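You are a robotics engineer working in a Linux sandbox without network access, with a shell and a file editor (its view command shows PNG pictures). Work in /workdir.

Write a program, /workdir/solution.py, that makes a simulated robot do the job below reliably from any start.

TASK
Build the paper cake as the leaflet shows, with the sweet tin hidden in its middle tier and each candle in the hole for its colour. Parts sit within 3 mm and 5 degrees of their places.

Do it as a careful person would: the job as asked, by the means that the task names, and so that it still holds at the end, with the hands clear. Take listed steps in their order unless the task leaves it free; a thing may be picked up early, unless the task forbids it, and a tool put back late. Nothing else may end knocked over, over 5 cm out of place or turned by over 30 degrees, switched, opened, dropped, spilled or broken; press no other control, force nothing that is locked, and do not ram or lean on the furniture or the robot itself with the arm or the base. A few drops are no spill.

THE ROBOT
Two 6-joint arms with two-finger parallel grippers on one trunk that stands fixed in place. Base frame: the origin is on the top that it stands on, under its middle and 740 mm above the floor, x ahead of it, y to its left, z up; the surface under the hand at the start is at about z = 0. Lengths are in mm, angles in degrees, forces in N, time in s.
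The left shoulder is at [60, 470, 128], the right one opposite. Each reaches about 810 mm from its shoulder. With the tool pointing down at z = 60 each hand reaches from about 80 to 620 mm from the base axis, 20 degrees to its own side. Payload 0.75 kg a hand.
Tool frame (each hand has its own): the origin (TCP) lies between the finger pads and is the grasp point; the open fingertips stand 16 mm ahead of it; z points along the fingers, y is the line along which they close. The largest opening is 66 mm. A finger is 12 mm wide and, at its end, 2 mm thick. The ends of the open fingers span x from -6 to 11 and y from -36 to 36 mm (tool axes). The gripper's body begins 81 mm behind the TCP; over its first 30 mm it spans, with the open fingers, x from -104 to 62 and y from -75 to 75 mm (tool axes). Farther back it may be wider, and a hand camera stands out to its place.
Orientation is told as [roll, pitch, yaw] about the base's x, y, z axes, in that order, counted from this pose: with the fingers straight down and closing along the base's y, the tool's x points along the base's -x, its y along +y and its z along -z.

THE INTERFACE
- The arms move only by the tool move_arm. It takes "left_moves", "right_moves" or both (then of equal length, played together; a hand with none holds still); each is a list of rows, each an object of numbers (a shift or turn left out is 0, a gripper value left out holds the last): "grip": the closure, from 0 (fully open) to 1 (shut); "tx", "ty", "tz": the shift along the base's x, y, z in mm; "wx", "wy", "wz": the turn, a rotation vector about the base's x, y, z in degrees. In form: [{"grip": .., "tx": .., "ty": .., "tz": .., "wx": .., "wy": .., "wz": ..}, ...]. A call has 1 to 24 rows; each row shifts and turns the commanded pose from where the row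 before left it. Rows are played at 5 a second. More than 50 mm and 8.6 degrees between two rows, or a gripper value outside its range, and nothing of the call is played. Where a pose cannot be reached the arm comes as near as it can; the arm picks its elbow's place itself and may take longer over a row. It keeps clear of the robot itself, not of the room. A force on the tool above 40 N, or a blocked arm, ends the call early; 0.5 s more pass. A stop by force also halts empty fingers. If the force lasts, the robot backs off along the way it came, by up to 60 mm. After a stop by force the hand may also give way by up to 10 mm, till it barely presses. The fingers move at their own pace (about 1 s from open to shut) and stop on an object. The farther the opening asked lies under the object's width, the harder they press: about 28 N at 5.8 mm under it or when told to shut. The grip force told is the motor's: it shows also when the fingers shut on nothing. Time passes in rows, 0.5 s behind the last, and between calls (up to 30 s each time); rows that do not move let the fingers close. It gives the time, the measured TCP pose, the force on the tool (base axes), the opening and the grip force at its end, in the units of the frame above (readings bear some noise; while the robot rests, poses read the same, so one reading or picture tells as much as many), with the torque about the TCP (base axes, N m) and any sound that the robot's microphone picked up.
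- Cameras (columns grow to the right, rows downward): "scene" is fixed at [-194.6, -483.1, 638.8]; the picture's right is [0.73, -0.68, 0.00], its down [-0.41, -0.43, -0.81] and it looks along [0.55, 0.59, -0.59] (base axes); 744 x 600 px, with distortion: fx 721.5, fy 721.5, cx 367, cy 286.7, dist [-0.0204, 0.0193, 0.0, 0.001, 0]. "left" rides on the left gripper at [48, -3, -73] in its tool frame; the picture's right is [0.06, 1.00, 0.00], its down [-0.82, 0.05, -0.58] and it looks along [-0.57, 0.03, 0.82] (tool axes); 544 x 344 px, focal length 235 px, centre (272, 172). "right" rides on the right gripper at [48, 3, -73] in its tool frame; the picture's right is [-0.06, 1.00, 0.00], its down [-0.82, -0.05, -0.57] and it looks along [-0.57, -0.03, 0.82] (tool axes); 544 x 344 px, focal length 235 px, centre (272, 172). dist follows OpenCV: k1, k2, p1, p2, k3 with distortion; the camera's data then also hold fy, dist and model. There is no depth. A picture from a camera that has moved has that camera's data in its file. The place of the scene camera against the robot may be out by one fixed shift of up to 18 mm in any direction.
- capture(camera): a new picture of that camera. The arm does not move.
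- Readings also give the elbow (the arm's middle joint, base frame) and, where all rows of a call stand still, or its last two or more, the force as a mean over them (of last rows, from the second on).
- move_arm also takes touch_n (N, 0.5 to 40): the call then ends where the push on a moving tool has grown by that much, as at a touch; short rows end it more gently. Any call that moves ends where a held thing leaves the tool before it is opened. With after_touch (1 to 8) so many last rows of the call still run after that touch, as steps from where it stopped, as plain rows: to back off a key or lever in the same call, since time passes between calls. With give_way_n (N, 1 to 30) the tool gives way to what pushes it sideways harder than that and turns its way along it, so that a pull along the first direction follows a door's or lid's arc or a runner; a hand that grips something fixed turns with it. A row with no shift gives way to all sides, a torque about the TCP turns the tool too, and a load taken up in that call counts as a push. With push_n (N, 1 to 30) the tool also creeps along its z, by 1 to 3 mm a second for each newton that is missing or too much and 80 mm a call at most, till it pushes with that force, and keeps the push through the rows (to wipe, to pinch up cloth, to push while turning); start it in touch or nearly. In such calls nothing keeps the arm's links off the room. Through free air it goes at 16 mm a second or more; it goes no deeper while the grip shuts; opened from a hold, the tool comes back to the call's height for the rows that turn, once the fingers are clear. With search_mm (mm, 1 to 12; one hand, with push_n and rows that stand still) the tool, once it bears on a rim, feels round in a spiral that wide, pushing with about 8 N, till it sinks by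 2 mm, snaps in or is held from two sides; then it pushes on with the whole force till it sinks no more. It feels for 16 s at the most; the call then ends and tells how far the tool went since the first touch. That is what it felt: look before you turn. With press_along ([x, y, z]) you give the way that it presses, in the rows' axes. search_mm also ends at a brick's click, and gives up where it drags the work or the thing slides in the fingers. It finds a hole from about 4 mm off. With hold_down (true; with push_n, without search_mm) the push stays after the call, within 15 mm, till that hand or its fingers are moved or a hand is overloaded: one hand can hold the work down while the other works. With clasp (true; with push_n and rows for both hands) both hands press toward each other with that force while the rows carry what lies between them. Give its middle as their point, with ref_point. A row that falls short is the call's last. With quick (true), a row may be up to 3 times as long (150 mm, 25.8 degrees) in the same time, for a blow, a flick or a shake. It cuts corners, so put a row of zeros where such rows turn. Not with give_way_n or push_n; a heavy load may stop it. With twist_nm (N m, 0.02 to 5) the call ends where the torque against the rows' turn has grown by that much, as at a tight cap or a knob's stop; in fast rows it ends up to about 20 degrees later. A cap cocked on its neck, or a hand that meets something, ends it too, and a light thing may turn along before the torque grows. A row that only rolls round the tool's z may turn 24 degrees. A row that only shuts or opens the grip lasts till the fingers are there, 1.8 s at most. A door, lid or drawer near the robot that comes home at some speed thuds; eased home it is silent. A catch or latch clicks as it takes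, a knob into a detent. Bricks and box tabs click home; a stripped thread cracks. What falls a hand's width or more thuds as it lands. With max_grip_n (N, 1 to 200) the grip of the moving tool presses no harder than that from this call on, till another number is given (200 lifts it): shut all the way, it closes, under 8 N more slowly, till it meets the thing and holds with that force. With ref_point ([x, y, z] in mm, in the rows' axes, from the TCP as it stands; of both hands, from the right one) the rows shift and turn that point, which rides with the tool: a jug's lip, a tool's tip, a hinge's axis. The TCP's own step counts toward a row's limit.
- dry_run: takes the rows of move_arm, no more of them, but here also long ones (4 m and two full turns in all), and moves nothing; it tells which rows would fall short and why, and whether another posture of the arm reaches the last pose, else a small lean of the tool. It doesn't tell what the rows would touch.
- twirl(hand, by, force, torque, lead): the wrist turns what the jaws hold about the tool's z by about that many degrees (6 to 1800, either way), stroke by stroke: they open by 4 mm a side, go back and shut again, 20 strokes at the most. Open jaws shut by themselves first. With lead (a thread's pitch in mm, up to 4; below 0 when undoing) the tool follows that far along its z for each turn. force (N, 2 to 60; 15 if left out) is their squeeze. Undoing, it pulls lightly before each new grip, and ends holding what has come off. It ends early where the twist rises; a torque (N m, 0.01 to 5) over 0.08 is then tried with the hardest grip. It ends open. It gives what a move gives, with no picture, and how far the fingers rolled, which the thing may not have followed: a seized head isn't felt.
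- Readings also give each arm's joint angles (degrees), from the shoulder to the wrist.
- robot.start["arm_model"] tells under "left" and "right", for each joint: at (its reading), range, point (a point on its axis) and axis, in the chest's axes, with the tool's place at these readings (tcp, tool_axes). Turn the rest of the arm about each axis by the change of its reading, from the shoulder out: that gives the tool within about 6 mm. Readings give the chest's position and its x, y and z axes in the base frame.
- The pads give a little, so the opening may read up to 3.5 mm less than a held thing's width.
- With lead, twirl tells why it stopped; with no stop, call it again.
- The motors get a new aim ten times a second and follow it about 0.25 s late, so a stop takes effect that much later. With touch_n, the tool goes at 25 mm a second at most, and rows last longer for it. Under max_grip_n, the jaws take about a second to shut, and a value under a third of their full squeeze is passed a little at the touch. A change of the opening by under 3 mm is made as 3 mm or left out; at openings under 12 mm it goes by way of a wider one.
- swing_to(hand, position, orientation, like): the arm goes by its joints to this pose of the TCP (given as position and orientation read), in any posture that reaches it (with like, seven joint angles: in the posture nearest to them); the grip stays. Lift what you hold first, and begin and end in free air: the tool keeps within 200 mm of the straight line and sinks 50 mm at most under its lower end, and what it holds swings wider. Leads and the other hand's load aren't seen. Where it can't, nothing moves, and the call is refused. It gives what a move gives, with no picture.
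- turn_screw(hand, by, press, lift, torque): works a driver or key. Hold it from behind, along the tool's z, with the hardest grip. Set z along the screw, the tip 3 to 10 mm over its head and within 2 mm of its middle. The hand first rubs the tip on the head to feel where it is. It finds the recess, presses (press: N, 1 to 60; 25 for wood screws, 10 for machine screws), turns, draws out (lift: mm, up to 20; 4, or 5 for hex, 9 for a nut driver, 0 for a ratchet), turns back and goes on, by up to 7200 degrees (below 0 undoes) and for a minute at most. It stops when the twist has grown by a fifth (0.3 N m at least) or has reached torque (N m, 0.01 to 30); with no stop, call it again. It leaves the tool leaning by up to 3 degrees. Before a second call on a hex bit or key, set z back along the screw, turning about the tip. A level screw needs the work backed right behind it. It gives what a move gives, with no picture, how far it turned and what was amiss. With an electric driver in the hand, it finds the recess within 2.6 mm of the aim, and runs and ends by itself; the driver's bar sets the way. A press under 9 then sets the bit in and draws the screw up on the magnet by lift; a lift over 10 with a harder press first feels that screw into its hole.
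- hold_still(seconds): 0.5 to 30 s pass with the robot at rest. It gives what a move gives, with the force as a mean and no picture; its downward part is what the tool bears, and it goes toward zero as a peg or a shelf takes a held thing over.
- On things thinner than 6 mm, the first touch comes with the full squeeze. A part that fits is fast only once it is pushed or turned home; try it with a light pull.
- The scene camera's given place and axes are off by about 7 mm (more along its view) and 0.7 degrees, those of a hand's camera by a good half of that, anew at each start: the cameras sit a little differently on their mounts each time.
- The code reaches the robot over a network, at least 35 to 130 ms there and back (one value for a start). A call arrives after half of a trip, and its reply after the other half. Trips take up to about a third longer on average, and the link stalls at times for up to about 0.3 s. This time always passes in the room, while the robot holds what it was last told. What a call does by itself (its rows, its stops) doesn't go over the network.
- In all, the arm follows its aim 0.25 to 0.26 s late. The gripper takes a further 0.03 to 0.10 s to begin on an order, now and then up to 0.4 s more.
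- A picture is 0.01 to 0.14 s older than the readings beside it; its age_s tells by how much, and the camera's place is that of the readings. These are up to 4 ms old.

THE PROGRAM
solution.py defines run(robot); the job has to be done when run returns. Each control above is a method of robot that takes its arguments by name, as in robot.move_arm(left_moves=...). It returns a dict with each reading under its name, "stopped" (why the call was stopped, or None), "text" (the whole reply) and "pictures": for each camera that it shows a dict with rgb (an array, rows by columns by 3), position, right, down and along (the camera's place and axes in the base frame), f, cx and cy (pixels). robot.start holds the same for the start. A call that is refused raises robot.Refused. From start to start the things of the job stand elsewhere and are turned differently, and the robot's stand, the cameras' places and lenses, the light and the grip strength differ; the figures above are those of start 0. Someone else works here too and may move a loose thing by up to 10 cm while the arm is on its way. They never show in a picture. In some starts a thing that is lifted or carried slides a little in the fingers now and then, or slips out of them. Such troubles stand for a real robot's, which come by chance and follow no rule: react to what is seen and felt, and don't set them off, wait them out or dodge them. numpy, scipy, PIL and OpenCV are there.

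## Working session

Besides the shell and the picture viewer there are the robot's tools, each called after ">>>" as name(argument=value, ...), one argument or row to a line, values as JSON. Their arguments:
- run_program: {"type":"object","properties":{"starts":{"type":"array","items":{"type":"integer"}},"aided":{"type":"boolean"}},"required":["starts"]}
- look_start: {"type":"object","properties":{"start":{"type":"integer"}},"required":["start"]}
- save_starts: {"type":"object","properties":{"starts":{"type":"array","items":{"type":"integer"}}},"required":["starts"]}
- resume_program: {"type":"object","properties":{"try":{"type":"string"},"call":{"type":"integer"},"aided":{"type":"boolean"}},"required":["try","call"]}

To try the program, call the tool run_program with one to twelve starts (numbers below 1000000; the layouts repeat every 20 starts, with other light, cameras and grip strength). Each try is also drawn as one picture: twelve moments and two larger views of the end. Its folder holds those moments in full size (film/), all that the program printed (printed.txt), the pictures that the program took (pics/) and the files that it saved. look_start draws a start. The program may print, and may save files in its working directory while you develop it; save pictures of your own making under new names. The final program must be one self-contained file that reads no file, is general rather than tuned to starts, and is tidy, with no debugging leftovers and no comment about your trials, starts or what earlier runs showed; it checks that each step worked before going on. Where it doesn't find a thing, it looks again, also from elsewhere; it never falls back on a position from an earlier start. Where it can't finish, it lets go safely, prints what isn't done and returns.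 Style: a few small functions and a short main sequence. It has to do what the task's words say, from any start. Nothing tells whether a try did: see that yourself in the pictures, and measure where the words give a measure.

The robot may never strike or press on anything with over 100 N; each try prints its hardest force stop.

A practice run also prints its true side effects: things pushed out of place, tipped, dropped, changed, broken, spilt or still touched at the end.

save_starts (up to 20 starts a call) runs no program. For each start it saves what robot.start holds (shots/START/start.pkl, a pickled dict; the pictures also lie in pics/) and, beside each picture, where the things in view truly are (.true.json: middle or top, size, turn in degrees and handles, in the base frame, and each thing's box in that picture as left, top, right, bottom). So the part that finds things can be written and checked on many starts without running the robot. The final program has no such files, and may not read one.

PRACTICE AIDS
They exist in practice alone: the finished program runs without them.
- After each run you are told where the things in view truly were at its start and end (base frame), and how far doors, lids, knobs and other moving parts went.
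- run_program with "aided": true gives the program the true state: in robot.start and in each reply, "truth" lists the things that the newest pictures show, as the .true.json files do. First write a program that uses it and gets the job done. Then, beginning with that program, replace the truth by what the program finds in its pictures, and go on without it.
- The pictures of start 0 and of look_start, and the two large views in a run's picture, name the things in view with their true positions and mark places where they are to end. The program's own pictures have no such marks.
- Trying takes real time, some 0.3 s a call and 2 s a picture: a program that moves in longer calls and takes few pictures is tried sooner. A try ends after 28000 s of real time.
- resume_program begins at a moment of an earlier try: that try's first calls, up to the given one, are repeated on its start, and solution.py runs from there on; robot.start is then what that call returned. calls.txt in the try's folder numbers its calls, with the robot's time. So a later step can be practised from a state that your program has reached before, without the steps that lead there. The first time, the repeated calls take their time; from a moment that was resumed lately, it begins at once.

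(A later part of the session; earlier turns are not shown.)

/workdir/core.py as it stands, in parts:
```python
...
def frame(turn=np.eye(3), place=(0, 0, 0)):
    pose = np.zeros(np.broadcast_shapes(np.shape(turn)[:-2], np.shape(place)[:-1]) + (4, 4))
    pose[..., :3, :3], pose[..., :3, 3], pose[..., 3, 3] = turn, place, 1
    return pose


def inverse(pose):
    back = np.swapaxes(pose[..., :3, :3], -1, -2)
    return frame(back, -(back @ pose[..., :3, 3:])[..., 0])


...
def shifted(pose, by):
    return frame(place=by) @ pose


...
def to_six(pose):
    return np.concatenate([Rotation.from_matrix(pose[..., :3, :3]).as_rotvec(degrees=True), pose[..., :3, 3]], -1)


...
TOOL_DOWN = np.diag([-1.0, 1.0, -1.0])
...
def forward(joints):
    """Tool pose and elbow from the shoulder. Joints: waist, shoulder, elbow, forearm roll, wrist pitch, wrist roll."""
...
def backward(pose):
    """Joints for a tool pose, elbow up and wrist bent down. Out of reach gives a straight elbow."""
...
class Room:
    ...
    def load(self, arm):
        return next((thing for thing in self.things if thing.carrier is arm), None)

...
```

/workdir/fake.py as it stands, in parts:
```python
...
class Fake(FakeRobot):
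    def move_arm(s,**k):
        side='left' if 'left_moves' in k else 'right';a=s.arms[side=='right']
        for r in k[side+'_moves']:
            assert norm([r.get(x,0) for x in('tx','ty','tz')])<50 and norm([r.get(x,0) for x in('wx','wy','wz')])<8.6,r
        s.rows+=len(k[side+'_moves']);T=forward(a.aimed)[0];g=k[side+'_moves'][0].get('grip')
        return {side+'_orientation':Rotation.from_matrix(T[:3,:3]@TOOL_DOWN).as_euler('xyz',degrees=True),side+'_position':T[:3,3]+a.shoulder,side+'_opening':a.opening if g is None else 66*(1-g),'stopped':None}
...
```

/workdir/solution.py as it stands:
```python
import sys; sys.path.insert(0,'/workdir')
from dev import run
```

View /workdir/start0/pics/000_scene.png

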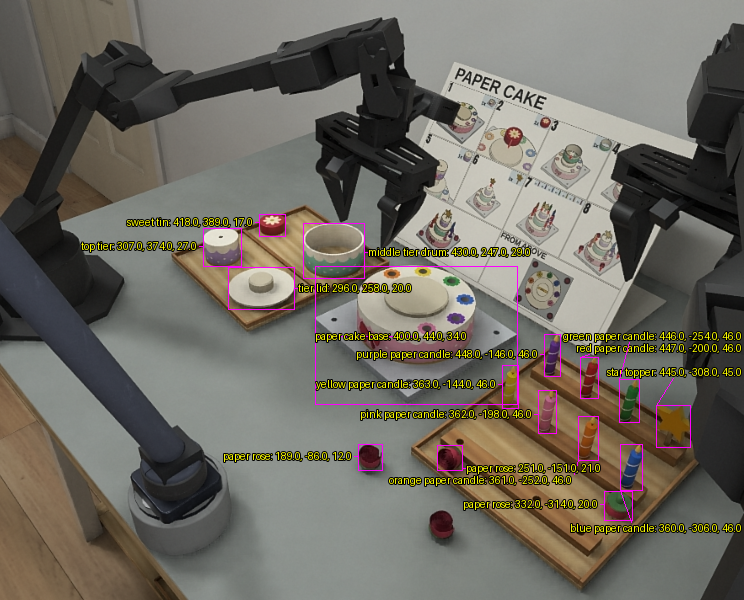

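```bash
cd /workdir
cat > t11.py <<'E'
import sys,pickle; sys.path.insert(0,'/workdir')
from core import *
np.set_printoptions(precision=2,suppress=True,linewidth=190)
def tracks(run):
    d=pickle.load(open(f'runs/{run}/log.pkl','rb'));raw=d['raw'];st=raw[0][2]
    out={}
    for side in ('left','right'):
        sh=np.array(st['arm_model'][side]['point'][1])+st['chest position']
        def rd(o): return frame(Rotation.from_euler('xyz',o[side+'_orientation'],degrees=True).as_matrix()@TOOL_DOWN,np.array(o[side+'_position'])-sh)
        R=TOOL_DOWN.copy();p=rd(st)[:3,3].copy();L=[]
        for n,(name,k,o) in enumerate(raw):
            if name!='move_arm' : continue
            rows=k.get(side+'_moves');P=[frame(R,p)]
            for r in rows or []:
                p=p+[r.get(a,0) for a in('tx','ty','tz')];R=Rotation.from_rotvec([r.get(a,0) for a in('wx','wy','wz')],degrees=True).as_matrix()@R;P.append(frame(R,p))
            L.append(dict(n=n,P=np.array(P),read=rd(o),F=np.r_[o[side+'_contact_force'],o[side+'_torque']],stopped=o['stopped'],own=rows is not None,t=o['time_s'],ja=o[side+'_joint angles'],op=o[side+'_opening']))
            if o['stopped']: break
        out[side]=L
    return out,d
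def jac(q):
    J=[];T=forward(q)[0]
    for i in range(6):
        U=forward(q+1e-5*np.eye(6)[i])[0]
        J.append(np.r_[(U[:3,3]-T[:3,3])/1e-5/1000,Rotation.from_matrix(U[:3,:3]@T[:3,:3].T).as_rotvec()/1e-5])
    return np.array(J).T
if __name__=='__main__':
    T,d=tracks(sys.argv[1]);side=sys.argv[2];a,b=int(sys.argv[3]),int(sys.argv[4])
    prev=None
    for e in T[side]:
        q=backward(e['read']);c=backward(shifted(e['P'],[0,0,8]))
        if a<=e['n']<=b and prev is not None:
            print(e['n'],len(c)-1,'dc',np.degrees(c[-1]-c[0]),'dq',np.degrees(q-prev),'c-q',np.degrees(c[-1]-q),'tau',jac(q).T@e['F'])
        prev=q
E
python3 t11.py 011_start0 left 339 392; python3 - <<'E'
import pickle
d=pickle.load(open('/workdir/runs/011_start0/log.pkl','rb'))
print(d['raw'][353][2]['text']); print(d['raw'][353][2].keys()); print(d['raw'][353][1])
E
```

```text
339 12 dc [-0.58 -7.89 -5.15  0.78 11.13 -1.21] dq [-0.23 -6.69 -4.77  1.16 11.28 -1.74] c-q [-0.73 -0.47 -0.29  0.23 -1.62 -1.01] tau [0.31 1.56 2.06 0.21 0.37 0.  ]
340 22 dc [-33.35  56.48 -99.21  10.42  50.11 -88.73] dq [-33.7   56.2  -98.73  10.35  48.92 -88.72] c-q [-0.38 -0.18 -0.77  0.3  -0.43 -1.02] tau [ 0.64  2.85  4.65 -0.05  3.62  0.11]
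341 0 dc [0. 0. 0. 0. 0. 0.] dq [-0.07  0.16 -0.34  0.11  0.17 -0.03] c-q [-0.31 -0.34 -0.43  0.19 -0.6  -1.  ] tau [0.8  1.67 3.55 0.1  3.12 0.09]
344 8 dc [ 0.67 -2.22  7.58  0.03 -5.88 -1.05] dq [ 0.16 -1.04  7.34 -0.12 -6.11 -0.97] c-q [ 0.19 -1.52 -0.19  0.34 -0.36 -1.08] tau [-0.75 -1.27 -4.32  0.   -3.85  0.09]
345 4 dc [ 0.04 -0.38  1.69  0.03 -1.33 -0.27] dq [ 0.04 -0.44  1.76 -0.   -1.31 -0.14] c-q [ 0.2  -1.46 -0.26  0.38 -0.38 -1.21] tau [-0.61 -1.   -3.59  0.03 -3.16  0.1 ]
348 3 dc [ 0.26  0.01  0.38 -0.92 -0.51  0.01] dq [ 0.11 -0.16  0.83 -0.42 -0.86 -0.39] c-q [ 0.36 -1.29 -0.71 -0.13 -0.04 -0.81] tau [-0.46 -1.56 -4.51  0.13 -3.76  0.12]
349 2 dc [ 0.1  -0.07  0.01 -0.12 -0.04  0.  ] dq [ 0.32 -0.16  0.2  -0.54 -0.25 -0.  ] c-q [ 0.14 -1.21 -0.9   0.3   0.18 -0.81] tau [-0.25 -0.93 -4.22  0.15 -3.81 -0.02]
350 2 dc [ 0.   -0.05  0.   -0.1   0.16  0.  ] dq [ 0.02  0.   -0.07 -0.03  0.47  0.02] c-q [ 0.13 -1.26 -0.83  0.23 -0.14 -0.83] tau [-0.43  0.8  -1.04 -0.06 -1.59  0.03]
351 3 dc [-0.   -0.02 -0.   -0.11 -0.54 -0.  ] dq [-0.02 -0.13  0.16  0.03 -0.53 -0.11] c-q [ 0.14 -1.14 -0.99  0.1  -0.14 -0.71] tau [-0.69  0.01 -2.29 -0.17 -2.32  0.08]
352 2 dc [-0.    0.    0.04 -0.09 -0.05  0.  ] dq [ 0.02 -0.   -0.03 -0.    0.03  0.02] c-q [ 0.13 -1.14 -0.91  0.   -0.22 -0.73] tau [-1.06  0.05 -1.26 -0.34 -1.35  0.09]
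353 3 dc [ 0.   -0.03  0.64  0.   -0.6  -0.08] dq [-0.03 -0.01 -0.01  0.05 -0.36 -0.22] c-q [ 0.15 -1.16 -0.27 -0.05 -0.46 -0.59] tau [-0.03 -0.78 -3.14  0.1  -2.76  0.11]
354 3 dc [-0.56  1.31 -1.47  0.29  0.43 -0.13] dq [ 0.04  0.06 -0.18 -0.13 -0.07  0.05] c-q [-0.45  0.09 -1.56  0.38  0.04 -0.77] tau [ 0.12  2.31  4.23 -0.07  3.05  0.09]
355 4 dc [-0.19  0.88 -3.21  0.38  3.47  1.53] dq [-0.09  0.58 -3.04  0.1   3.34  0.98] c-q [-0.55  0.39 -1.73  0.65  0.16 -0.22] tau [ 0.65  2.18  4.64 -0.07  3.69 -0.1 ]
356 5 dc [-0.09  0.2   2.08  0.25 -1.43 -0.74] dq [-0.19  0.52  0.86  0.48 -0.94 -0.13] c-q [-0.44  0.08 -0.51  0.42 -0.33 -0.83] tau [ 0.66 -0.25  1.03  0.14  1.21 -0.01]
359 3 dc [-0.17  0.02  0.49  0.44 -0.19 -0.33] dq [-0.1   0.1   0.72  0.59 -0.39 -0.18] c-q [-0.51  0.   -0.73  0.28 -0.12 -0.98] tau [ 0.63 -0.07  0.42  0.18  0.43  0.11]
360 4 dc [-0.76  0.01 -0.02  1.58  0.26 -0.81] dq [-0.83  0.04  0.11  1.38  0.06 -0.8 ] c-q [-0.43 -0.03 -0.86  0.47  0.08 -0.98] tau [ 0.57 -1.77 -2.18  0.38 -1.25  0.11]
361 4 dc [-0.29  0.   -0.    1.08  0.01 -0.35] dq [-0.18 -0.02  0.07  1.12 -0.05 -0.35] c-q [-0.55 -0.   -0.93  0.43  0.15 -0.99] tau [ 0.07 -1.07 -0.93  0.1  -0.36  0.11]
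362 2 dc [-0.17  0.   -0.    0.09  0.   -0.06] dq [-0.23  0.08 -0.1   0.01  0.06 -0.22] c-q [-0.5  -0.08 -0.83  0.51  0.08 -0.83] tau [-0.5  -0.95 -1.28 -0.13 -0.8   0.07]
363 2 dc [-0.03  0.    0.    0.29  0.05 -0.  ] dq [-0.11  0.05 -0.04  0.48  0.52 -0.  ] c-q [-0.42 -0.13 -0.79  0.32 -0.39 -0.83] tau [ 0.31  0.86  2.7  -0.12  2.3   0.07]
364 3 dc [-0.   -1.33  0.75  0.01 -0.79 -0.13] dq [-0.04 -0.13  0.42  0.03 -0.77 -0.19] c-q [-0.38 -1.33 -0.47  0.29 -0.4  -0.77] tau [-0.36 -0.85 -3.43  0.14 -3.11  0.09]
365 3 dc [ 0.   -0.03  0.63 -0.25 -0.59 -0.12] dq [-0.07 -0.08  0.32 -0.01 -0.38 -0.31] c-q [-0.3  -1.29 -0.15  0.05 -0.6  -0.58] tau [-0.36 -1.57 -4.18  0.3  -3.42  0.06]
366 4 dc [-0.12 -0.14 -1.24  0.28  0.15 -0.26] dq [ 0.01 -0.07 -0.42 -0.2  -0.2   0.1 ] c-q [-0.43 -1.35 -0.98  0.52 -0.25 -0.94] tau [-0.03  0.68 -1.18  0.01 -1.6   0.08]
367 5 dc [ 1.91  1.16 -2.18 -3.22  2.26  2.48] dq [ 1.3  -0.2  -1.76 -3.05  2.34  1.84] c-q [ 0.18  0.01 -1.39  0.36 -0.33 -0.3 ] tau [-0.15  1.98  3.88 -0.29  2.98 -0.14]
368 4 dc [ 0.09 -1.31  2.    0.32 -1.68 -0.73] dq [ 0.04  0.03  0.88  0.25 -1.76 -0.06] c-q [ 0.23 -1.33 -0.28  0.42 -0.25 -0.97] tau [-0.53 -0.94 -3.69  0.08 -3.35  0.08]
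371 3 dc [ 0.07 -0.07  0.75 -0.71 -0.22 -0.17] dq [ 0.03 -0.23  1.26 -0.57 -0.28 -0.43] c-q [ 0.27 -1.18 -0.78  0.28 -0.19 -0.71] tau [-0.43  1.07 -0.14 -0.18 -0.81  0.02]
372 3 dc [ 0.01 -0.13  0.01  0.43 -0.38 -0.01] dq [ 0.02  0.01 -0.04  0.37 -0.23 -0.06] c-q [ 0.26 -1.33 -0.74  0.35 -0.34 -0.66] tau [-0.64  0.14 -1.42 -0.21 -1.57  0.05]
373 2 dc [-0.   -0.13  0.01 -0.45 -0.12  0.  ] dq [ 0.09  0.   -0.32 -0.5   0.38  0.11] c-q [ 0.17 -1.46 -0.41  0.4  -0.84 -0.76] tau [0.42 2.61 2.6  0.05 1.18 0.05]
374 2 dc [ 0.    0.    0.07  0.32 -0.28 -0.01] dq [ 0.06 -0.1   0.1   0.02 -0.51 -0.04] c-q [ 0.11 -1.36 -0.45  0.7  -0.6  -0.73] tau [-0.74 -0.31 -2.25 -0.17 -2.14  0.03]
375 2 dc [-0.    0.    0.12 -0.33  0.22  0.01] dq [-0.01 -0.09  0.33 -0.03 -0.44 -0.04] c-q [ 0.12 -1.27 -0.66  0.4   0.06 -0.69] tau [-1.66 -1.33 -4.46 -0.33 -3.88  0.13]
376 3 dc [ 0.   -0.04  0.64  0.   -0.74 -0.09] dq [ 0.    0.05  0.22  0.09 -0.36 -0.13] c-q [ 0.12 -1.35 -0.24  0.31 -0.31 -0.65] tau [-0.62 -1.01 -4.07  0.   -3.62  0.12]
377 3 dc [ 0.   -0.03  0.62 -0.   -0.59 -0.09] dq [ 0.02 -0.29  0.55 -0.04 -0.54 -0.11] c-q [ 0.1  -1.09 -0.16  0.35 -0.35 -0.63] tau [-0.17 -2.8  -4.67  0.22 -3.16  0.08]
378 4 dc [ 0.02 -0.18 -1.21  0.29  0.42 -0.07] dq [ 0.   -0.07 -0.43  0.31  0.55  0.08] c-q [ 0.12 -1.21 -0.94  0.34 -0.48 -0.77] tau [-0.32  2.6   2.25 -0.19  0.84  0.09]
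379 4 dc [-0.65  1.93 -2.88 -0.34  3.09  1.29] dq [-0.15  0.39 -2.19 -0.33  2.56  0.94] c-q [-0.38  0.34 -1.63  0.32  0.05 -0.42] tau [ 0.59  2.36  4.42 -0.14  3.32 -0.15]
380 4 dc [ 0.58  0.15  1.66  0.45 -1.06 -0.97] dq [ 0.04  0.5   0.11  0.06 -0.37 -0.43] c-q [ 0.16 -0.01 -0.07  0.71 -0.65 -0.95] tau [-0.72 -1.5  -0.87 -0.19 -0.02  0.08]
383 3 dc [-0.61 -1.93  2.06  0.65 -1.44 -0.19] dq [-0.14 -0.6   2.32  1.01 -1.75 -0.33] c-q [-0.31 -1.34 -0.33  0.34 -0.34 -0.82] tau [-0.41 -1.12 -4.22  0.05 -3.72  0.1 ]
384 3 dc [ 0.   -0.25  0.02 -0.46  0.17  0.01] dq [-0.   -0.06  0.01 -0.53  0.54 -0.01] c-q [-0.31 -1.54 -0.32  0.41 -0.71 -0.8 ] tau [ 0.28  1.05 -0.59  0.22 -1.18  0.11]
385 3 dc [ 0.   -0.2   0.02  0.56 -0.66 -0.01] dq [-0.02 -0.09 -0.01  0.6  -0.58 -0.09] c-q [-0.28 -1.64 -0.29  0.37 -0.79 -0.73] tau [-0.02  2.4   0.76 -0.17 -0.62  0.05]
386 2 dc [-0.   -0.09  0.01 -0.47  0.23  0.01] dq [-0.01 -0.09  0.09 -0.39  0.07 -0.02] c-q [-0.27 -1.63 -0.37  0.29 -0.63 -0.7 ] tau [ 0.18  1.63  0.45  0.1  -0.53  0.05]
387 2 dc [ 0.   -0.04  0.    0.43 -0.2  -0.01] dq [-0.03 -0.27  0.07  0.5  -0.48  0.02] c-q [-0.25 -1.4  -0.43  0.22 -0.34 -0.73] tau [ 0.02 -1.35 -4.54  0.22 -3.91  0.08]
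388 3 dc [ 0.   -0.03  0.63  0.   -0.59 -0.1 ] dq [ 0.01 -0.07  0.33 -0.03 -0.45 -0.02] c-q [-0.26 -1.36 -0.13  0.26 -0.48 -0.8 ] tau [-0.58 -1.56 -4.33  0.04 -3.57  0.09]
389 3 dc [ 0.   -0.02  0.61  0.   -0.58 -0.09] dq [ 0.02 -0.02  0.5  -0.01 -0.56 -0.15] c-q [-0.28 -1.36 -0.01  0.26 -0.5  -0.75] tau [ 0.37 -1.04 -3.51  0.32 -2.98  0.09]
390 3 dc [ 0.57 -0.03 -1.14 -0.27  0.3   0.56] dq [ 0.12 -0.1  -0.54 -0.55  0.48  0.3 ] c-q [ 0.17 -1.3  -0.61  0.54 -0.68 -0.49] tau [-0.07  2.69  2.67 -0.16  1.2  -0.12]
391 4 dc [-0.65  2.19 -3.17  0.27  3.4   0.4 ] dq [-0.02  0.72 -2.52  0.47  2.82  0.24] c-q [-0.46  0.17 -1.26  0.34 -0.1  -0.32] tau [ 0.72  2.38  4.6  -0.12  3.5  -0.11]
392 4 dc [-0.08  0.11  1.64 -0.7  -1.   -0.61] dq [-0.17  0.29  0.61 -0.35 -0.6  -0.32] c-q [-0.37 -0.01 -0.23 -0.01 -0.5  -0.62] tau [ 0.26 -1.86 -1.95  0.3  -0.96  0.09]
time_s: 817.0
left_position: [398.7, 35.8, 144.6]
left_orientation: [-4.2, -7.3, 26.8]
left_contact_force: [8.9, -11.2, 2.1]
left_torque: [0.07, 0.13, -0.1]
left_opening: 52.3
left_grip_force: 13.3
left_joint angles: [54.4, 38.3, 0.0, 48.8, -6.5, 87.7, 80.8]
left_elbow: [195.0, 280.9, 327.1]
right_position: [436.4, -130.1, 220.7]
right_orientation: [48.7, -21.6, 49.0]
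right_contact_force: [-2.6, -2.2, 0.2]
right_torque: [-0.1, 0.02, -0.08]
right_opening: 65.9
right_grip_force: 0.2
right_joint angles: [24.1, 30.1, 0.0, 62.7, 51.7, 93.8, -34.3]
right_elbow: [243.9, -386.9, 358.1]
left joints allow a turn about the tool's z of: [250.0, -90.0]
chest position: [0.1, 0.0, 127.9]
chest axes: [[1.0, 0.0, 0.0], [0.0, 1.0, 0.0], [0.0, 0.0, 1.0]]
dict_keys(['stopped', 'text', 'time_s', 'left_position', 'left_orientation', 'left_contact_force', 'left_torque', 'left_opening', 'left_grip_force', 'left_joint angles', 'left_elbow', 'right_position', 'right_orientation', 'right_contact_force', 'right_torque', 'right_opening', 'right_grip_force', 'right_joint angles', 'right_elbow', "left joints allow a turn about the tool's z of", 'chest position', 'chest axes', 'truth', 'pictures'])
{'left_moves': [{'tx': 0.035686791886405445, 'ty': -0.057470072317130416, 'tz': -1.5632780177881216, 'wx': -0.0011104317709192699, 'wy': 0.0018370341796163023, 'wz': 0.005634077447032059}, {'tx': 0.032305384523624525, 'ty': -0.05313446323413018, 'tz': -1.4378612084023814, 'wx': -0.0011223220083617683, 'wy': 0.0018153151416289584, 'wz': 0.005122458711033289}, {'tx': 0.0, 'ty': 0.0, 'tz': 0.0, 'wx': 0.0, 'wy': 0.0, 'wz': 0.0}]}
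```

```bash
cd /workdir && cat > t12.py <<'E'
from t11 import *
T,d=tracks('011_start0')
for side in ('left','right'):
    D=[]
    for e in T[side]:
        ja=np.array(e['ja'])[[0,1,3,4,5,6]];q=np.degrees(backward(e['read']))
        D.append(np.r_[q,ja])
    D=np.array(D)
    sg=np.sign([np.corrcoef(D[:,i],D[:,6+i])[0,1] for i in range(6)])
    R=D[:,:6]-sg*D[:,6:]
    print(side,sg,R.mean(0),R.std(0))
    if side=='left':
        for e,r,x in zip(T[side],R-R.mean(0),D):
            if 368<=e['n']<=390: print(e['n'],e['t'],r,x[6:],e['read'][:3,3])
# idle arm
prev=None
for e in T['right']:
    if 341<=e['n']<=362: print(e['n'],e['t'],e['own'],np.degrees(backward(e['read'])),e['ja'],e['read'][:3,3])
E
python3 t12.py
```

```text
left [-1.  1.  1. -1.  1. -1.] [-0.01 -0.03 -0.04  0.02  0.05 -0.07] [0.04 0.06 0.09 0.06 0.08 0.06]
368 834.7 [-0.07 -0.05  0.05  0.   -0.01 -0.03] [54.8 39.2 46.7 -7.6 89.4 80.1] [ 338.7 -435.5   19.4]
371 836.3 [-0.04  0.02  0.01  0.04  0.01  0.04] [54.8 38.9 48.  -7.  89.1 80.6] [ 335.6 -434.    14.5]
372 837.5 [-0.02  0.03 -0.03  0.   -0.02 -0.02] [54.8 38.9 48.  -7.4 88.9 80.6] [ 337.3 -433.9   14.8]
373 838.5 [-0.03  0.04 -0.15  0.    0.06  0.09] [54.7 38.9 47.8 -6.9 89.2 80.6] [ 336.4 -434.1   16.2]
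374 839.6 [ 0.03 -0.06  0.06  0.02  0.05  0.05] [54.7 38.9 47.7 -6.9 88.7 80.6] [ 337.7 -434.9   16.7]
375 840.6 [ 0.02 -0.05 -0.01 -0.01  0.01  0.01] [54.7 38.8 48.1 -6.9 88.3 80.6] [ 337.8 -435.4   15.8]
376 841.8 [ 0.02  0.1  -0.09  0.09  0.04 -0.02] [54.7 38.7 48.4 -6.9 87.9 80.7] [ 338.4 -435.7   14.3]
377 843.0 [ 0.04  0.01 -0.04  0.05 -0.   -0.02] [54.7 38.5 48.9 -6.9 87.4 80.8] [ 338.5 -435.7   14.2]
378 844.5 [ 0.05  0.04 -0.08  0.05  0.05  0.06] [54.7 38.4 48.5 -7.2 87.9 80.8] [ 339.1 -434.6   17.2]
379 845.9 [-0.    0.03 -0.07  0.03  0.1  -0.  ] [54.8 38.8 46.3 -6.9 90.4 79.8] [ 335.9 -434.5   24.7]
380 847.3 [ 0.03  0.03 -0.06 -0.01  0.04 -0.04] [54.8 39.3 46.4 -7.  90.1 80.2] [ 337.  -435.1   19.4]
383 848.9 [-0.01  0.03 -0.04  0.11  0.09  0.04] [54.9 38.7 48.7 -7.9 88.3 80.6] [ 338.  -432.8   13.4]
384 850.1 [-0.01 -0.03 -0.03 -0.02  0.03  0.03] [54.9 38.7 48.7 -7.5 88.9 80.6] [ 335.4 -432.3   13.5]
385 851.4 [-0.03 -0.02 -0.05 -0.02  0.04  0.04] [54.9 38.6 48.7 -8.1 88.3 80.7] [ 338.1 -432.9   14.9]
386 852.4 [-0.04 -0.01  0.04  0.09 -0.08  0.02] [54.9 38.5 48.7 -7.6 88.5 80.7] [ 336.6 -433.3   15.1]
387 853.4 [-0.07  0.02 -0.09  0.08  0.03  0.04] [54.9 38.2 48.9 -8.1 87.9 80.7] [ 338.6 -433.6   17.7]
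388 854.6 [-0.06  0.04  0.04  0.05 -0.02  0.02] [54.9 38.1 49.1 -8.1 87.5 80.7] [ 338.9 -434.    16.7]
389 855.9 [-0.04  0.02  0.03  0.05  0.02 -0.03] [54.9 38.1 49.6 -8.1 86.9 80.8] [ 339.2 -434.2   14.3]
390 857.1 [-0.02  0.03 -0.01 -0.    0.    0.07] [54.8 38.  49.1 -7.6 87.4 80.6] [ 338.6 -434.6   17.8]
right [1. 1. 1. 1. 1. 1.] [ 0.   -0.04  0.    0.01  0.02  0.05] [0.04 0.05 0.08 0.06 0.06 0.06]
341 805.8 True [ 24.03  30.01  62.86  51.69  93.82 -34.18] [24.0, 29.9, 0.0, 63.0, 51.7, 93.8, -34.3] [376.2 339.2  92.1]
344 808.4 False [ 24.05  30.01  62.84  51.73  93.76 -34.23] [24.1, 30.0, 0.0, 62.9, 51.7, 93.8, -34.3] [376.3 339.5  92.3]
345 809.9 False [ 24.06  30.02  62.8   51.73  93.77 -34.2 ] [24.1, 30.0, 0.0, 62.8, 51.7, 93.8, -34.3] [376.3 339.6  92.4]
348 811.5 False [ 24.04  29.94  62.9   51.76  93.72 -34.29] [24.1, 30.0, 0.0, 62.8, 51.7, 93.8, -34.3] [376.2 339.5  92.7]
349 812.5 False [ 24.05  30.    62.79  51.76  93.82 -34.32] [24.1, 30.0, 0.0, 62.8, 51.7, 93.8, -34.3] [376.2 339.5  92.7]
350 813.5 False [ 24.05  30.03  62.72  51.76  93.84 -34.28] [24.1, 30.0, 0.0, 62.7, 51.7, 93.8, -34.3] [376.3 339.6  92.8]
351 814.8 False [ 24.06  30.04  62.7   51.76  93.84 -34.27] [24.1, 30.1, 0.0, 62.7, 51.7, 93.8, -34.3] [376.3 339.7  92.8]
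352 815.8 False [ 24.07  30.05  62.68  51.76  93.83 -34.26] [24.1, 30.1, 0.0, 62.7, 51.7, 93.8, -34.3] [376.3 339.8  92.8]
353 817.0 False [ 24.09  30.06  62.67  51.76  93.83 -34.25] [24.1, 30.1, 0.0, 62.7, 51.7, 93.8, -34.3] [376.3 339.9  92.8]
354 818.2 False [ 24.1   30.05  62.69  51.76  93.81 -34.25] [24.1, 30.1, 0.0, 62.7, 51.7, 93.8, -34.3] [376.2 340.   92.8]
355 819.6 False [ 24.1   30.05  62.71  51.76  93.8  -34.26] [24.1, 30.1, 0.0, 62.7, 51.7, 93.8, -34.3] [376.2 340.   92.7]
356 821.2 False [ 24.12  30.02  62.76  51.76  93.77 -34.27] [24.1, 30.1, 0.0, 62.7, 51.7, 93.8, -34.3] [376.  340.1  92.7]
359 822.9 False [ 24.13  30.09  62.65  51.76  93.86 -34.29] [24.2, 30.1, 0.0, 62.7, 51.7, 93.8, -34.3] [376.  340.2  92.6]
360 824.3 False [ 24.15  30.08  62.69  51.76  93.83 -34.3 ] [24.2, 30.1, 0.0, 62.6, 51.7, 93.8, -34.3] [375.9 340.3  92.5]
361 825.7 False [ 24.16  30.09  62.67  51.76  93.83 -34.29] [24.2, 30.1, 0.0, 62.6, 51.7, 93.8, -34.4] [375.9 340.4  92.5]
362 826.8 False [ 24.16  30.09  62.67  51.76  93.83 -34.29] [24.2, 30.2, 0.0, 62.6, 51.8, 93.8, -34.4] [375.9 340.4  92.5]
```

```bash
cd /workdir && python3 t11.py 011_start0 left 160 176; python3 t11.py 011_start0 left 272 285;  python3 t11.py 011_start0 right 485 497
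```

```text
160 18 dc [ -8.35  22.98 -50.93  25.85  51.88 -52.4 ] dq [ -7.63  23.34 -50.68  25.03  52.24 -51.67] c-q [-0.72 -0.6  -0.42  0.39 -0.75 -1.1 ] tau [0.27 1.1  2.87 0.1  2.73 0.12]
162 8 dc [-0.28 -0.18  6.73  0.31 -6.14  0.64] dq [-0.48 -0.07  6.78  0.77 -6.84  0.09] c-q [-0.52 -0.7  -0.48 -0.07 -0.04 -0.55] tau [ 0.25 -1.38 -2.33 -0.01 -1.69 -0.06]
163 3 dc [ 0.74 -1.65 -0.91 -0.7   0.71  0.06] dq [ 0.04 -0.24 -0.62 -0.55  1.04  0.08] c-q [ 0.18 -2.12 -0.77 -0.21 -0.37 -0.58] tau [ 0.17  2.88  1.55  0.11 -0.07 -0.07]
164 2 dc [ 0.15 -0.    0.    0.37 -0.26 -0.  ] dq [ 0.24 -0.26  0.14  0.02 -0.39  0.05] c-q [ 0.08 -1.86 -0.91  0.14 -0.24 -0.64] tau [-0.62  0.87 -0.78 -0.19 -1.34 -0.02]
165 2 dc [-0.    0.    0.   -0.38  0.3   0.  ] dq [ 0.01  0.03 -0.52 -0.07  0.77 -0.01] c-q [ 0.07 -1.9  -0.39 -0.17 -0.71 -0.62] tau [-0.28  3.16  2.2  -0.01  0.48 -0.06]
166 3 dc [-0.63  1.47  1.17  0.38 -0.82 -0.62] dq [ 0.02  0.13  0.51  0.02 -0.75  0.04] c-q [-0.58 -0.56  0.27  0.18 -0.78 -1.27] tau [ 0.63 -1.02 -0.54  0.18  0.06  0.08]
167 2 dc [-0.11  0.01  0.11  0.12  0.01 -0.11] dq [-0.14  0.04  0.49  0.05 -0.33 -0.13] c-q [-0.54 -0.6  -0.12  0.25 -0.45 -1.26] tau [ 0.18 -1.74 -2.25  0.05 -1.37  0.15]
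168 5 dc [ 0.57  0.02  2.59  0.08 -2.72  0.58] dq [ 0.01 -0.07  2.96  0.39 -2.81  0.  ] c-q [ 0.02 -0.51 -0.49 -0.06 -0.37 -0.67] tau [ 0.4   0.1   1.2   0.07  1.19 -0.05]
169 3 dc [ 0.07 -0.    0.   -0.68 -0.25  0.1 ] dq [ 0.04  0.09 -0.09 -0.73 -0.38  0.15] c-q [ 0.05 -0.61 -0.4  -0.01 -0.23 -0.72] tau [-0.19 -1.14 -1.49 -0.06 -0.93 -0.13]
170 2 dc [ 0.06 -0.    0.    0.46  0.35 -0.  ] dq [ 0.   -0.06  0.18  0.11  0.32  0.09] c-q [ 0.11 -0.54 -0.58  0.34 -0.2  -0.82] tau [-0.19  0.32  0.89 -0.13  0.69  0.05]
171 2 dc [ 0.09 -0.   -0.    0.02 -0.43 -0.  ] dq [ 0.05 -0.01 -0.04  0.1   0.07 -0.05] c-q [ 0.16 -0.53 -0.54  0.27 -0.7  -0.77] tau [-0.6   2.33  4.51 -0.16  3.37  0.03]
172 2 dc [ 0.02 -0.   -0.   -0.25 -0.32  0.  ] dq [ 0.09  0.06 -0.04 -0.13 -0.77  0.02] c-q [ 0.08 -0.59 -0.5   0.16 -0.25 -0.79] tau [-0.34 -0.03  0.08 -0.04  0.07 -0.01]
173 3 dc [-0.    0.    0.   -0.08  0.63  0.  ] dq [0.   0.09 0.28 0.08 0.17 0.  ] c-q [ 0.07 -0.68 -0.78 -0.01  0.21 -0.78] tau [-0.13 -1.41 -2.9  -0.1  -2.19  0.08]
174 1 dc [0. 0. 0. 0. 0. 0.] dq [-0.01 -0.09  0.34  0.03  0.06 -0.11] c-q [ 0.08 -0.59 -1.12 -0.03  0.15 -0.67] tau [-0.16 -0.04  0.99 -0.14  0.99 -0.07]
175 11 dc [-0.57  0.35 -9.81  0.25  9.05 -0.77] dq [-0.01 -0.54 -8.63  0.11  8.57 -0.69] c-q [-0.47  0.31 -2.29  0.1   0.63 -0.75] tau [0.22 1.91 4.22 0.07 3.68 0.1 ]
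176 23 dc [  1.28  -5.75   8.87  -3.43  -8.1  -77.41] dq [  0.73  -3.77   7.19  -3.4   -7.51 -77.28] c-q [ 0.07 -1.67 -0.61  0.07  0.04 -0.88] tau [ 0.46  0.   -2.18  0.16 -2.35  0.06]
272 20 dc [-3.99  5.93 -6.46  6.59  5.1  28.82] dq [-4.27  5.99 -6.52  6.76  4.95 28.81] c-q [-0.45  0.34 -0.83 -0.25 -0.75 -0.11] tau [ 0.22  0.78  2.93  0.17  1.39 -0.08]
274 8 dc [-0.08  3.12  2.9  -0.52 -5.37  0.3 ] dq [-0.15  3.21  1.9  -0.21 -5.25  0.29] c-q [-0.38  0.25  0.16 -0.56 -0.87 -0.11] tau [-0.15 -1.21 -1.36 -0.18 -0.18 -0.08]
275 2 dc [-0.    0.    0.19  0.34  0.32 -0.01] dq [ 0.03 -0.    0.46  0.03 -0.01  0.03] c-q [-0.4   0.25 -0.11 -0.24 -0.54 -0.14] tau [ 0.4  -0.9  -1.46 -0.04 -0.54 -0.13]
276 2 dc [-0.   -0.   -0.   -0.   -0.45  0.  ] dq [-0.05 -0.02  0.07  0.06  0.03 -0.08] c-q [-0.35  0.28 -0.18 -0.31 -1.02 -0.06] tau [ 0.25 -0.47  0.18  0.02  0.25 -0.08]
277 3 dc [-0.    0.    0.    0.02 -0.48  0.  ] dq [ 0.05  0.   -0.02 -0.06 -0.41  0.29] c-q [-0.4   0.28 -0.16 -0.23 -1.09 -0.34] tau [-0.   -0.52 -0.41 -0.11  0.1  -0.1 ]
278 5 dc [ 0.58  1.92  1.08 -0.46 -2.89 -0.55] dq [ 0.02  1.87  0.7  -0.06 -2.88 -0.37] c-q [ 0.16  0.33  0.22 -0.62 -1.1  -0.52] tau [-0.38 -1.18 -1.37 -0.11 -0.23  0.08]
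279 3 dc [-0.    0.09  0.37 -0.09  0.    0.  ] dq [-0.02  0.11  0.42 -0.4  -0.25 -0.05] c-q [ 0.17  0.3   0.16 -0.31 -0.85 -0.47] tau [-0.27 -1.27 -1.49 -0.2  -0.39 -0.04]
280 2 dc [-0.    0.   -0.    0.59  0.27 -0.01] dq [ 0.07  0.03  0.17  0.51 -0.08  0.17] c-q [ 0.1   0.27 -0.01 -0.24 -0.49 -0.65] tau [-0.02 -1.21 -1.85 -0.1  -0.69  0.02]
281 3 dc [ 0.04 -0.    0.   -0.64 -0.27  0.01] dq [ 0.13  0.04 -0.02 -0.39  0.03 -0.13] c-q [ 0.01  0.23  0.01 -0.48 -0.78 -0.51] tau [-0.04 -1.35 -1.89  0.03 -0.44  0.11]
282 2 dc [-0.   -0.    0.   -0.18 -0.13  0.  ] dq [-0.06 -0.03  0.04  0.11 -0.06 -0.12] c-q [ 0.07  0.25 -0.03 -0.77 -0.85 -0.38] tau [ 0.18 -1.57 -1.84  0.17 -0.35  0.1 ]
283 2 dc [-0.   -0.    0.   -0.18 -0.13  0.  ] dq [ 0.18 -0.03  0.06 -0.36 -0.1   0.1 ] c-q [-0.11  0.29 -0.09 -0.6  -0.87 -0.48] tau [ 0.24 -1.39 -0.82  0.16  0.17 -0.03]
284 1 dc [0. 0. 0. 0. 0. 0.] dq [-0.01  0.   -0.11 -0.24 -0.02 -0.08] c-q [-0.1   0.29  0.02 -0.36 -0.85 -0.4 ] tau [ 0.22 -1.77 -2.25  0.06 -0.43 -0.02]
285 12 dc [-0.58 -6.34 -4.66  0.46  9.04 -0.91] dq [-0.24 -5.37 -3.56  0.43  8.74 -0.72] c-q [-0.43 -0.68 -1.08 -0.33 -0.55 -0.59] tau [0.21 2.12 1.93 0.19 0.06 0.01]
485 19 dc [ 11.8   29.68 -11.52 -15.04  -5.    90.31] dq [ 12.35  29.94 -12.73 -15.    -5.16  90.41] c-q [-0.24 -0.37 -0.48 -0.34  0.46  0.39] tau [ 0.71 -1.37 -1.22 -0.22 -0.09 -0.09]
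487 4 dc [-0.08  0.11  1.35  0.44 -1.28  0.62] dq [-0.01 -0.02  1.6   0.44 -1.47  1.04] c-q [-0.31 -0.24 -0.73 -0.34  0.66 -0.02] tau [ 0.03 -1.33 -1.24 -0.5  -0.1  -0.08]
488 2 dc [ 0.   -0.   -0.   -0.42 -0.09  0.  ] dq [ 0.01  0.15  0.01 -0.05 -0.04 -0.  ] c-q [-0.32 -0.39 -0.73 -0.71  0.61 -0.02] tau [ 0.38 -0.45  0.24  0.28  0.34 -0.03]
489 2 dc [-0.   -0.   -0.   -0.17 -0.06  0.  ] dq [-0.07  0.02 -0.01 -0.21  0.04  0.04] c-q [-0.25 -0.41 -0.73 -0.67  0.51 -0.06] tau [ 0.44 -0.71 -0.22  0.19  0.3   0.08]
490 2 dc [ 0.   -0.   -0.    0.43 -0.13  0.  ] dq [ 0.    0.01  0.06 -0.03 -0.11 -0.05] c-q [-0.25 -0.43 -0.79 -0.21  0.49 -0.01] tau [ 0.11 -1.02 -1.3  -0.27 -0.34  0.05]
491 2 dc [ 0.   -0.   -0.    0.2  -0.11  0.  ] dq [-0.01 -0.06  0.08  0.38 -0.18 -0.01] c-q [-0.24 -0.36 -0.87 -0.38  0.56  0.  ] tau [ 0.2  -0.67 -0.54 -0.18  0.06 -0.08]
492 2 dc [-0.   -0.    0.   -0.39 -0.04 -0.  ] dq [-0.01  0.08 -0.02 -0.16 -0.43  0.02] c-q [-0.23 -0.44 -0.84 -0.61  0.95 -0.02] tau [ 0.79 -1.07 -1.52 -0.02 -0.48  0.01]
493 9 dc [-0.    2.54  2.79 -0.04 -4.4   1.86] dq [-0.01  2.32  2.78 -0.42 -4.24  1.97] c-q [-0.22 -0.22 -0.83 -0.22  0.79 -0.13] tau [ 0.5  -1.24 -1.13 -0.15 -0.1  -0.06]
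494 3 dc [-0.    0.25 -0.    0.6  -0.2  -0.  ] dq [-0.04  0.42  0.05  0.5  -0.08  0.13] c-q [-0.19 -0.39 -0.88 -0.12  0.67 -0.26] tau [-0.36 -0.87 -0.04 -0.31  0.43 -0.04]
495 2 dc [ 0.   -0.   -0.   -0.34 -0.26 -0.  ] dq [ 0.02 -0.01  0.1  -0.14 -0.41 -0.01] c-q [-0.21 -0.38 -0.98 -0.31  0.82 -0.25] tau [ 0.2  -0.98 -1.17 -0.21 -0.28 -0.06]
496 1 dc [0. 0. 0. 0. 0. 0.] dq [-0.01  0.    0.01 -0.05  0.08 -0.08] c-q [-0.2  -0.38 -0.99 -0.26  0.74 -0.17] tau [-0.18 -1.05 -0.09 -0.08  0.43  0.1 ]
497 12 dc [ 0.   -4.36 -4.6   0.28  6.7  -3.37] dq [-0.   -3.04 -3.99  0.14  6.74 -3.24] c-q [-0.2  -1.7  -1.6  -0.12  0.69 -0.29] tau [-0.1   1.69  0.83  0.26 -0.41  0.09]
```

```bash
cd /workdir && cat > exp.py <<'E'
import sys,pickle; sys.path.insert(0,'/workdir')
from core import *
np.set_printoptions(precision=2,suppress=True,linewidth=190)
SH=np.array([60,470,128.])
def rd(o): return frame(Rotation.from_euler('xyz',o['left_orientation'],degrees=True).as_matrix()@TOOL_DOWN,np.array(o['left_position'])-SH)
def run(robot):
    f=open('out.txt','w');o=robot.move_arm(left_moves=[{'tz':20},{'tz':20},{}]);c=backward(rd(o));q0=c.copy();c0=c.copy();p0=rd(o)[:3,3]
    def go(c1,still=2):
        nonlocal c
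        a,b=forward(c)[0],forward(c1)[0];c=c1
        row=dict(zip(('tx','ty','tz','wx','wy','wz'),np.r_[b[:3,3]-a[:3,3],to_six(b@inverse(a))[:3]].tolist()))
        o=robot.move_arm(left_moves=[row]+[{}]*still)
        print(np.degrees(c-c0),np.degrees(backward(rd(o))-q0),rd(o)[:3,3]-p0,o['left_contact_force'],o['left_torque'],file=f)
    for j,step,n in ((4,.1,14),(4,-.1,14),(0,.1,10),(0,-.1,12),(2,.1,14)):
        print('joint',j,file=f)
        for _ in range(n): go(c+np.radians(step)*np.eye(6)[j])
    print('down',file=f)
    for _ in range(12): go(backward(shifted(forward(c)[0],[0,0,-1])))
    print('swing',file=f)
    o=robot.hold_still(seconds=0.5);c=backward(rd(o));c0=c.copy();q0=c.copy();p0=rd(o)[:3,3]
    for j,step,n in ((4,0,2),(4,.1,8),(4,-.1,8),(0,.1,10)):
        for _ in range(n):
            c=c+np.radians(step)*np.eye(6)[j];P=forward(c)[0];d=np.degrees(c)*[-1,1,1,-1,1,-1]
            try:
                t=o['time_s'];o=robot.swing_to(hand='left',position=(P[:3,3]+SH).tolist(),orientation=Rotation.from_matrix(P[:3,:3]@TOOL_DOWN.T).as_euler('xyz',degrees=True).tolist(),like=[d[0],d[1],0,*d[2:]])
                print(np.degrees(c-c0),np.degrees(backward(rd(o))-q0),rd(o)[:3,3]-p0,o['left_contact_force'],o['left_torque'],round(o['time_s']-t,1),file=f)
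            except robot.Refused as e: print('refused',e,file=f)
    print(o['text'],file=f)
E
echo "import sys; sys.path.insert(0,'/workdir')
from exp import run" > solution.py; cat runs/011_start0/calls.txt | sed -n 338,346p
```

```text
338 792.9 s move_arm
339 795.9 s move_arm
340 801.0 s move_arm
341 805.8 s move_arm
342 806.0 s capture
343 806.1 s capture
344 808.4 s move_arm
345 809.9 s move_arm
346 810.0 s capture
```

>>> resume_program(
  try="011_start0",
  call=128,
)

```text
start 0: the program ran to its end; ended at 502 s after 106 calls; force stops 0; side effects: none; picture: runs/012_start0/film.png
truly, at the start (base frame, mm): paper cake base middle [400.0, 44.0, 34.0], turned -95.0 degrees; middle tier drum middle [430.0, 247.0, 29.0], turned -95.0 degrees; sweet tin middle [418.0, 389.0, 17.0], turned 56.0 degrees; tier lid middle [296.0, 258.0, 20.0], turned -95.0 degrees; top tier middle [307.0, 374.0, 27.0], turned -95.0 degrees; star topper middle [445.0, -308.0, 45.0], turned -91.0 degrees; red paper candle middle [447.0, -200.0, 46.0], turned -91.0 degrees; orange paper candle middle [361.0, -252.0, 46.0], turned -91.0 degrees; yellow paper candle middle [363.0, -144.0, 46.0], turned -91.0 degrees; green paper candle middle [446.0, -254.0, 46.0], turned -91.0 degrees; blue paper candle middle [360.0, -306.0, 46.0], turned -91.0 degrees; purple paper candle middle [448.0, -146.0, 46.0], turned -91.0 degrees; pink paper candle middle [362.0, -198.0, 46.0], turned -91.0 degrees; paper rose middle [189.0, -86.0, 12.0], turned -24.0 degrees; paper rose middle [251.0, -151.0, 21.0], turned -65.0 degrees; paper rose middle [332.0, -314.0, 20.0], turned -19.0 degrees
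truly, at the end (base frame, mm): paper cake base middle [400.0, 44.0, 34.0], turned -95.0 degrees; middle tier drum middle [430.0, 247.0, 29.0], turned -95.0 degrees; sweet tin middle [418.0, 389.0, 17.0], turned 56.0 degrees; tier lid middle [296.0, 258.0, 20.0], turned -95.0 degrees; top tier middle [307.0, 374.0, 27.0], turned -95.0 degrees; star topper middle [445.0, -308.0, 45.0], turned -91.0 degrees; red paper candle middle [447.0, -200.0, 46.0], turned -91.0 degrees; orange paper candle middle [361.0, -252.0, 46.0], turned -91.0 degrees; yellow paper candle middle [363.0, -144.0, 46.0], turned -91.0 degrees; green paper candle middle [446.0, -254.0, 46.0], turned -91.0 degrees; blue paper candle middle [360.0, -306.0, 46.0], turned -91.0 degrees; purple paper candle middle [448.0, -146.0, 46.0], turned -91.0 degrees; pink paper candle middle [362.0, -198.0, 46.0], turned -91.0 degrees; paper rose middle [189.0, -86.0, 12.0], turned -24.0 degrees; paper rose middle [251.0, -151.0, 21.0], turned -65.0 degrees; paper rose middle [332.0, -314.0, 20.0], turned -19.0 degrees
```

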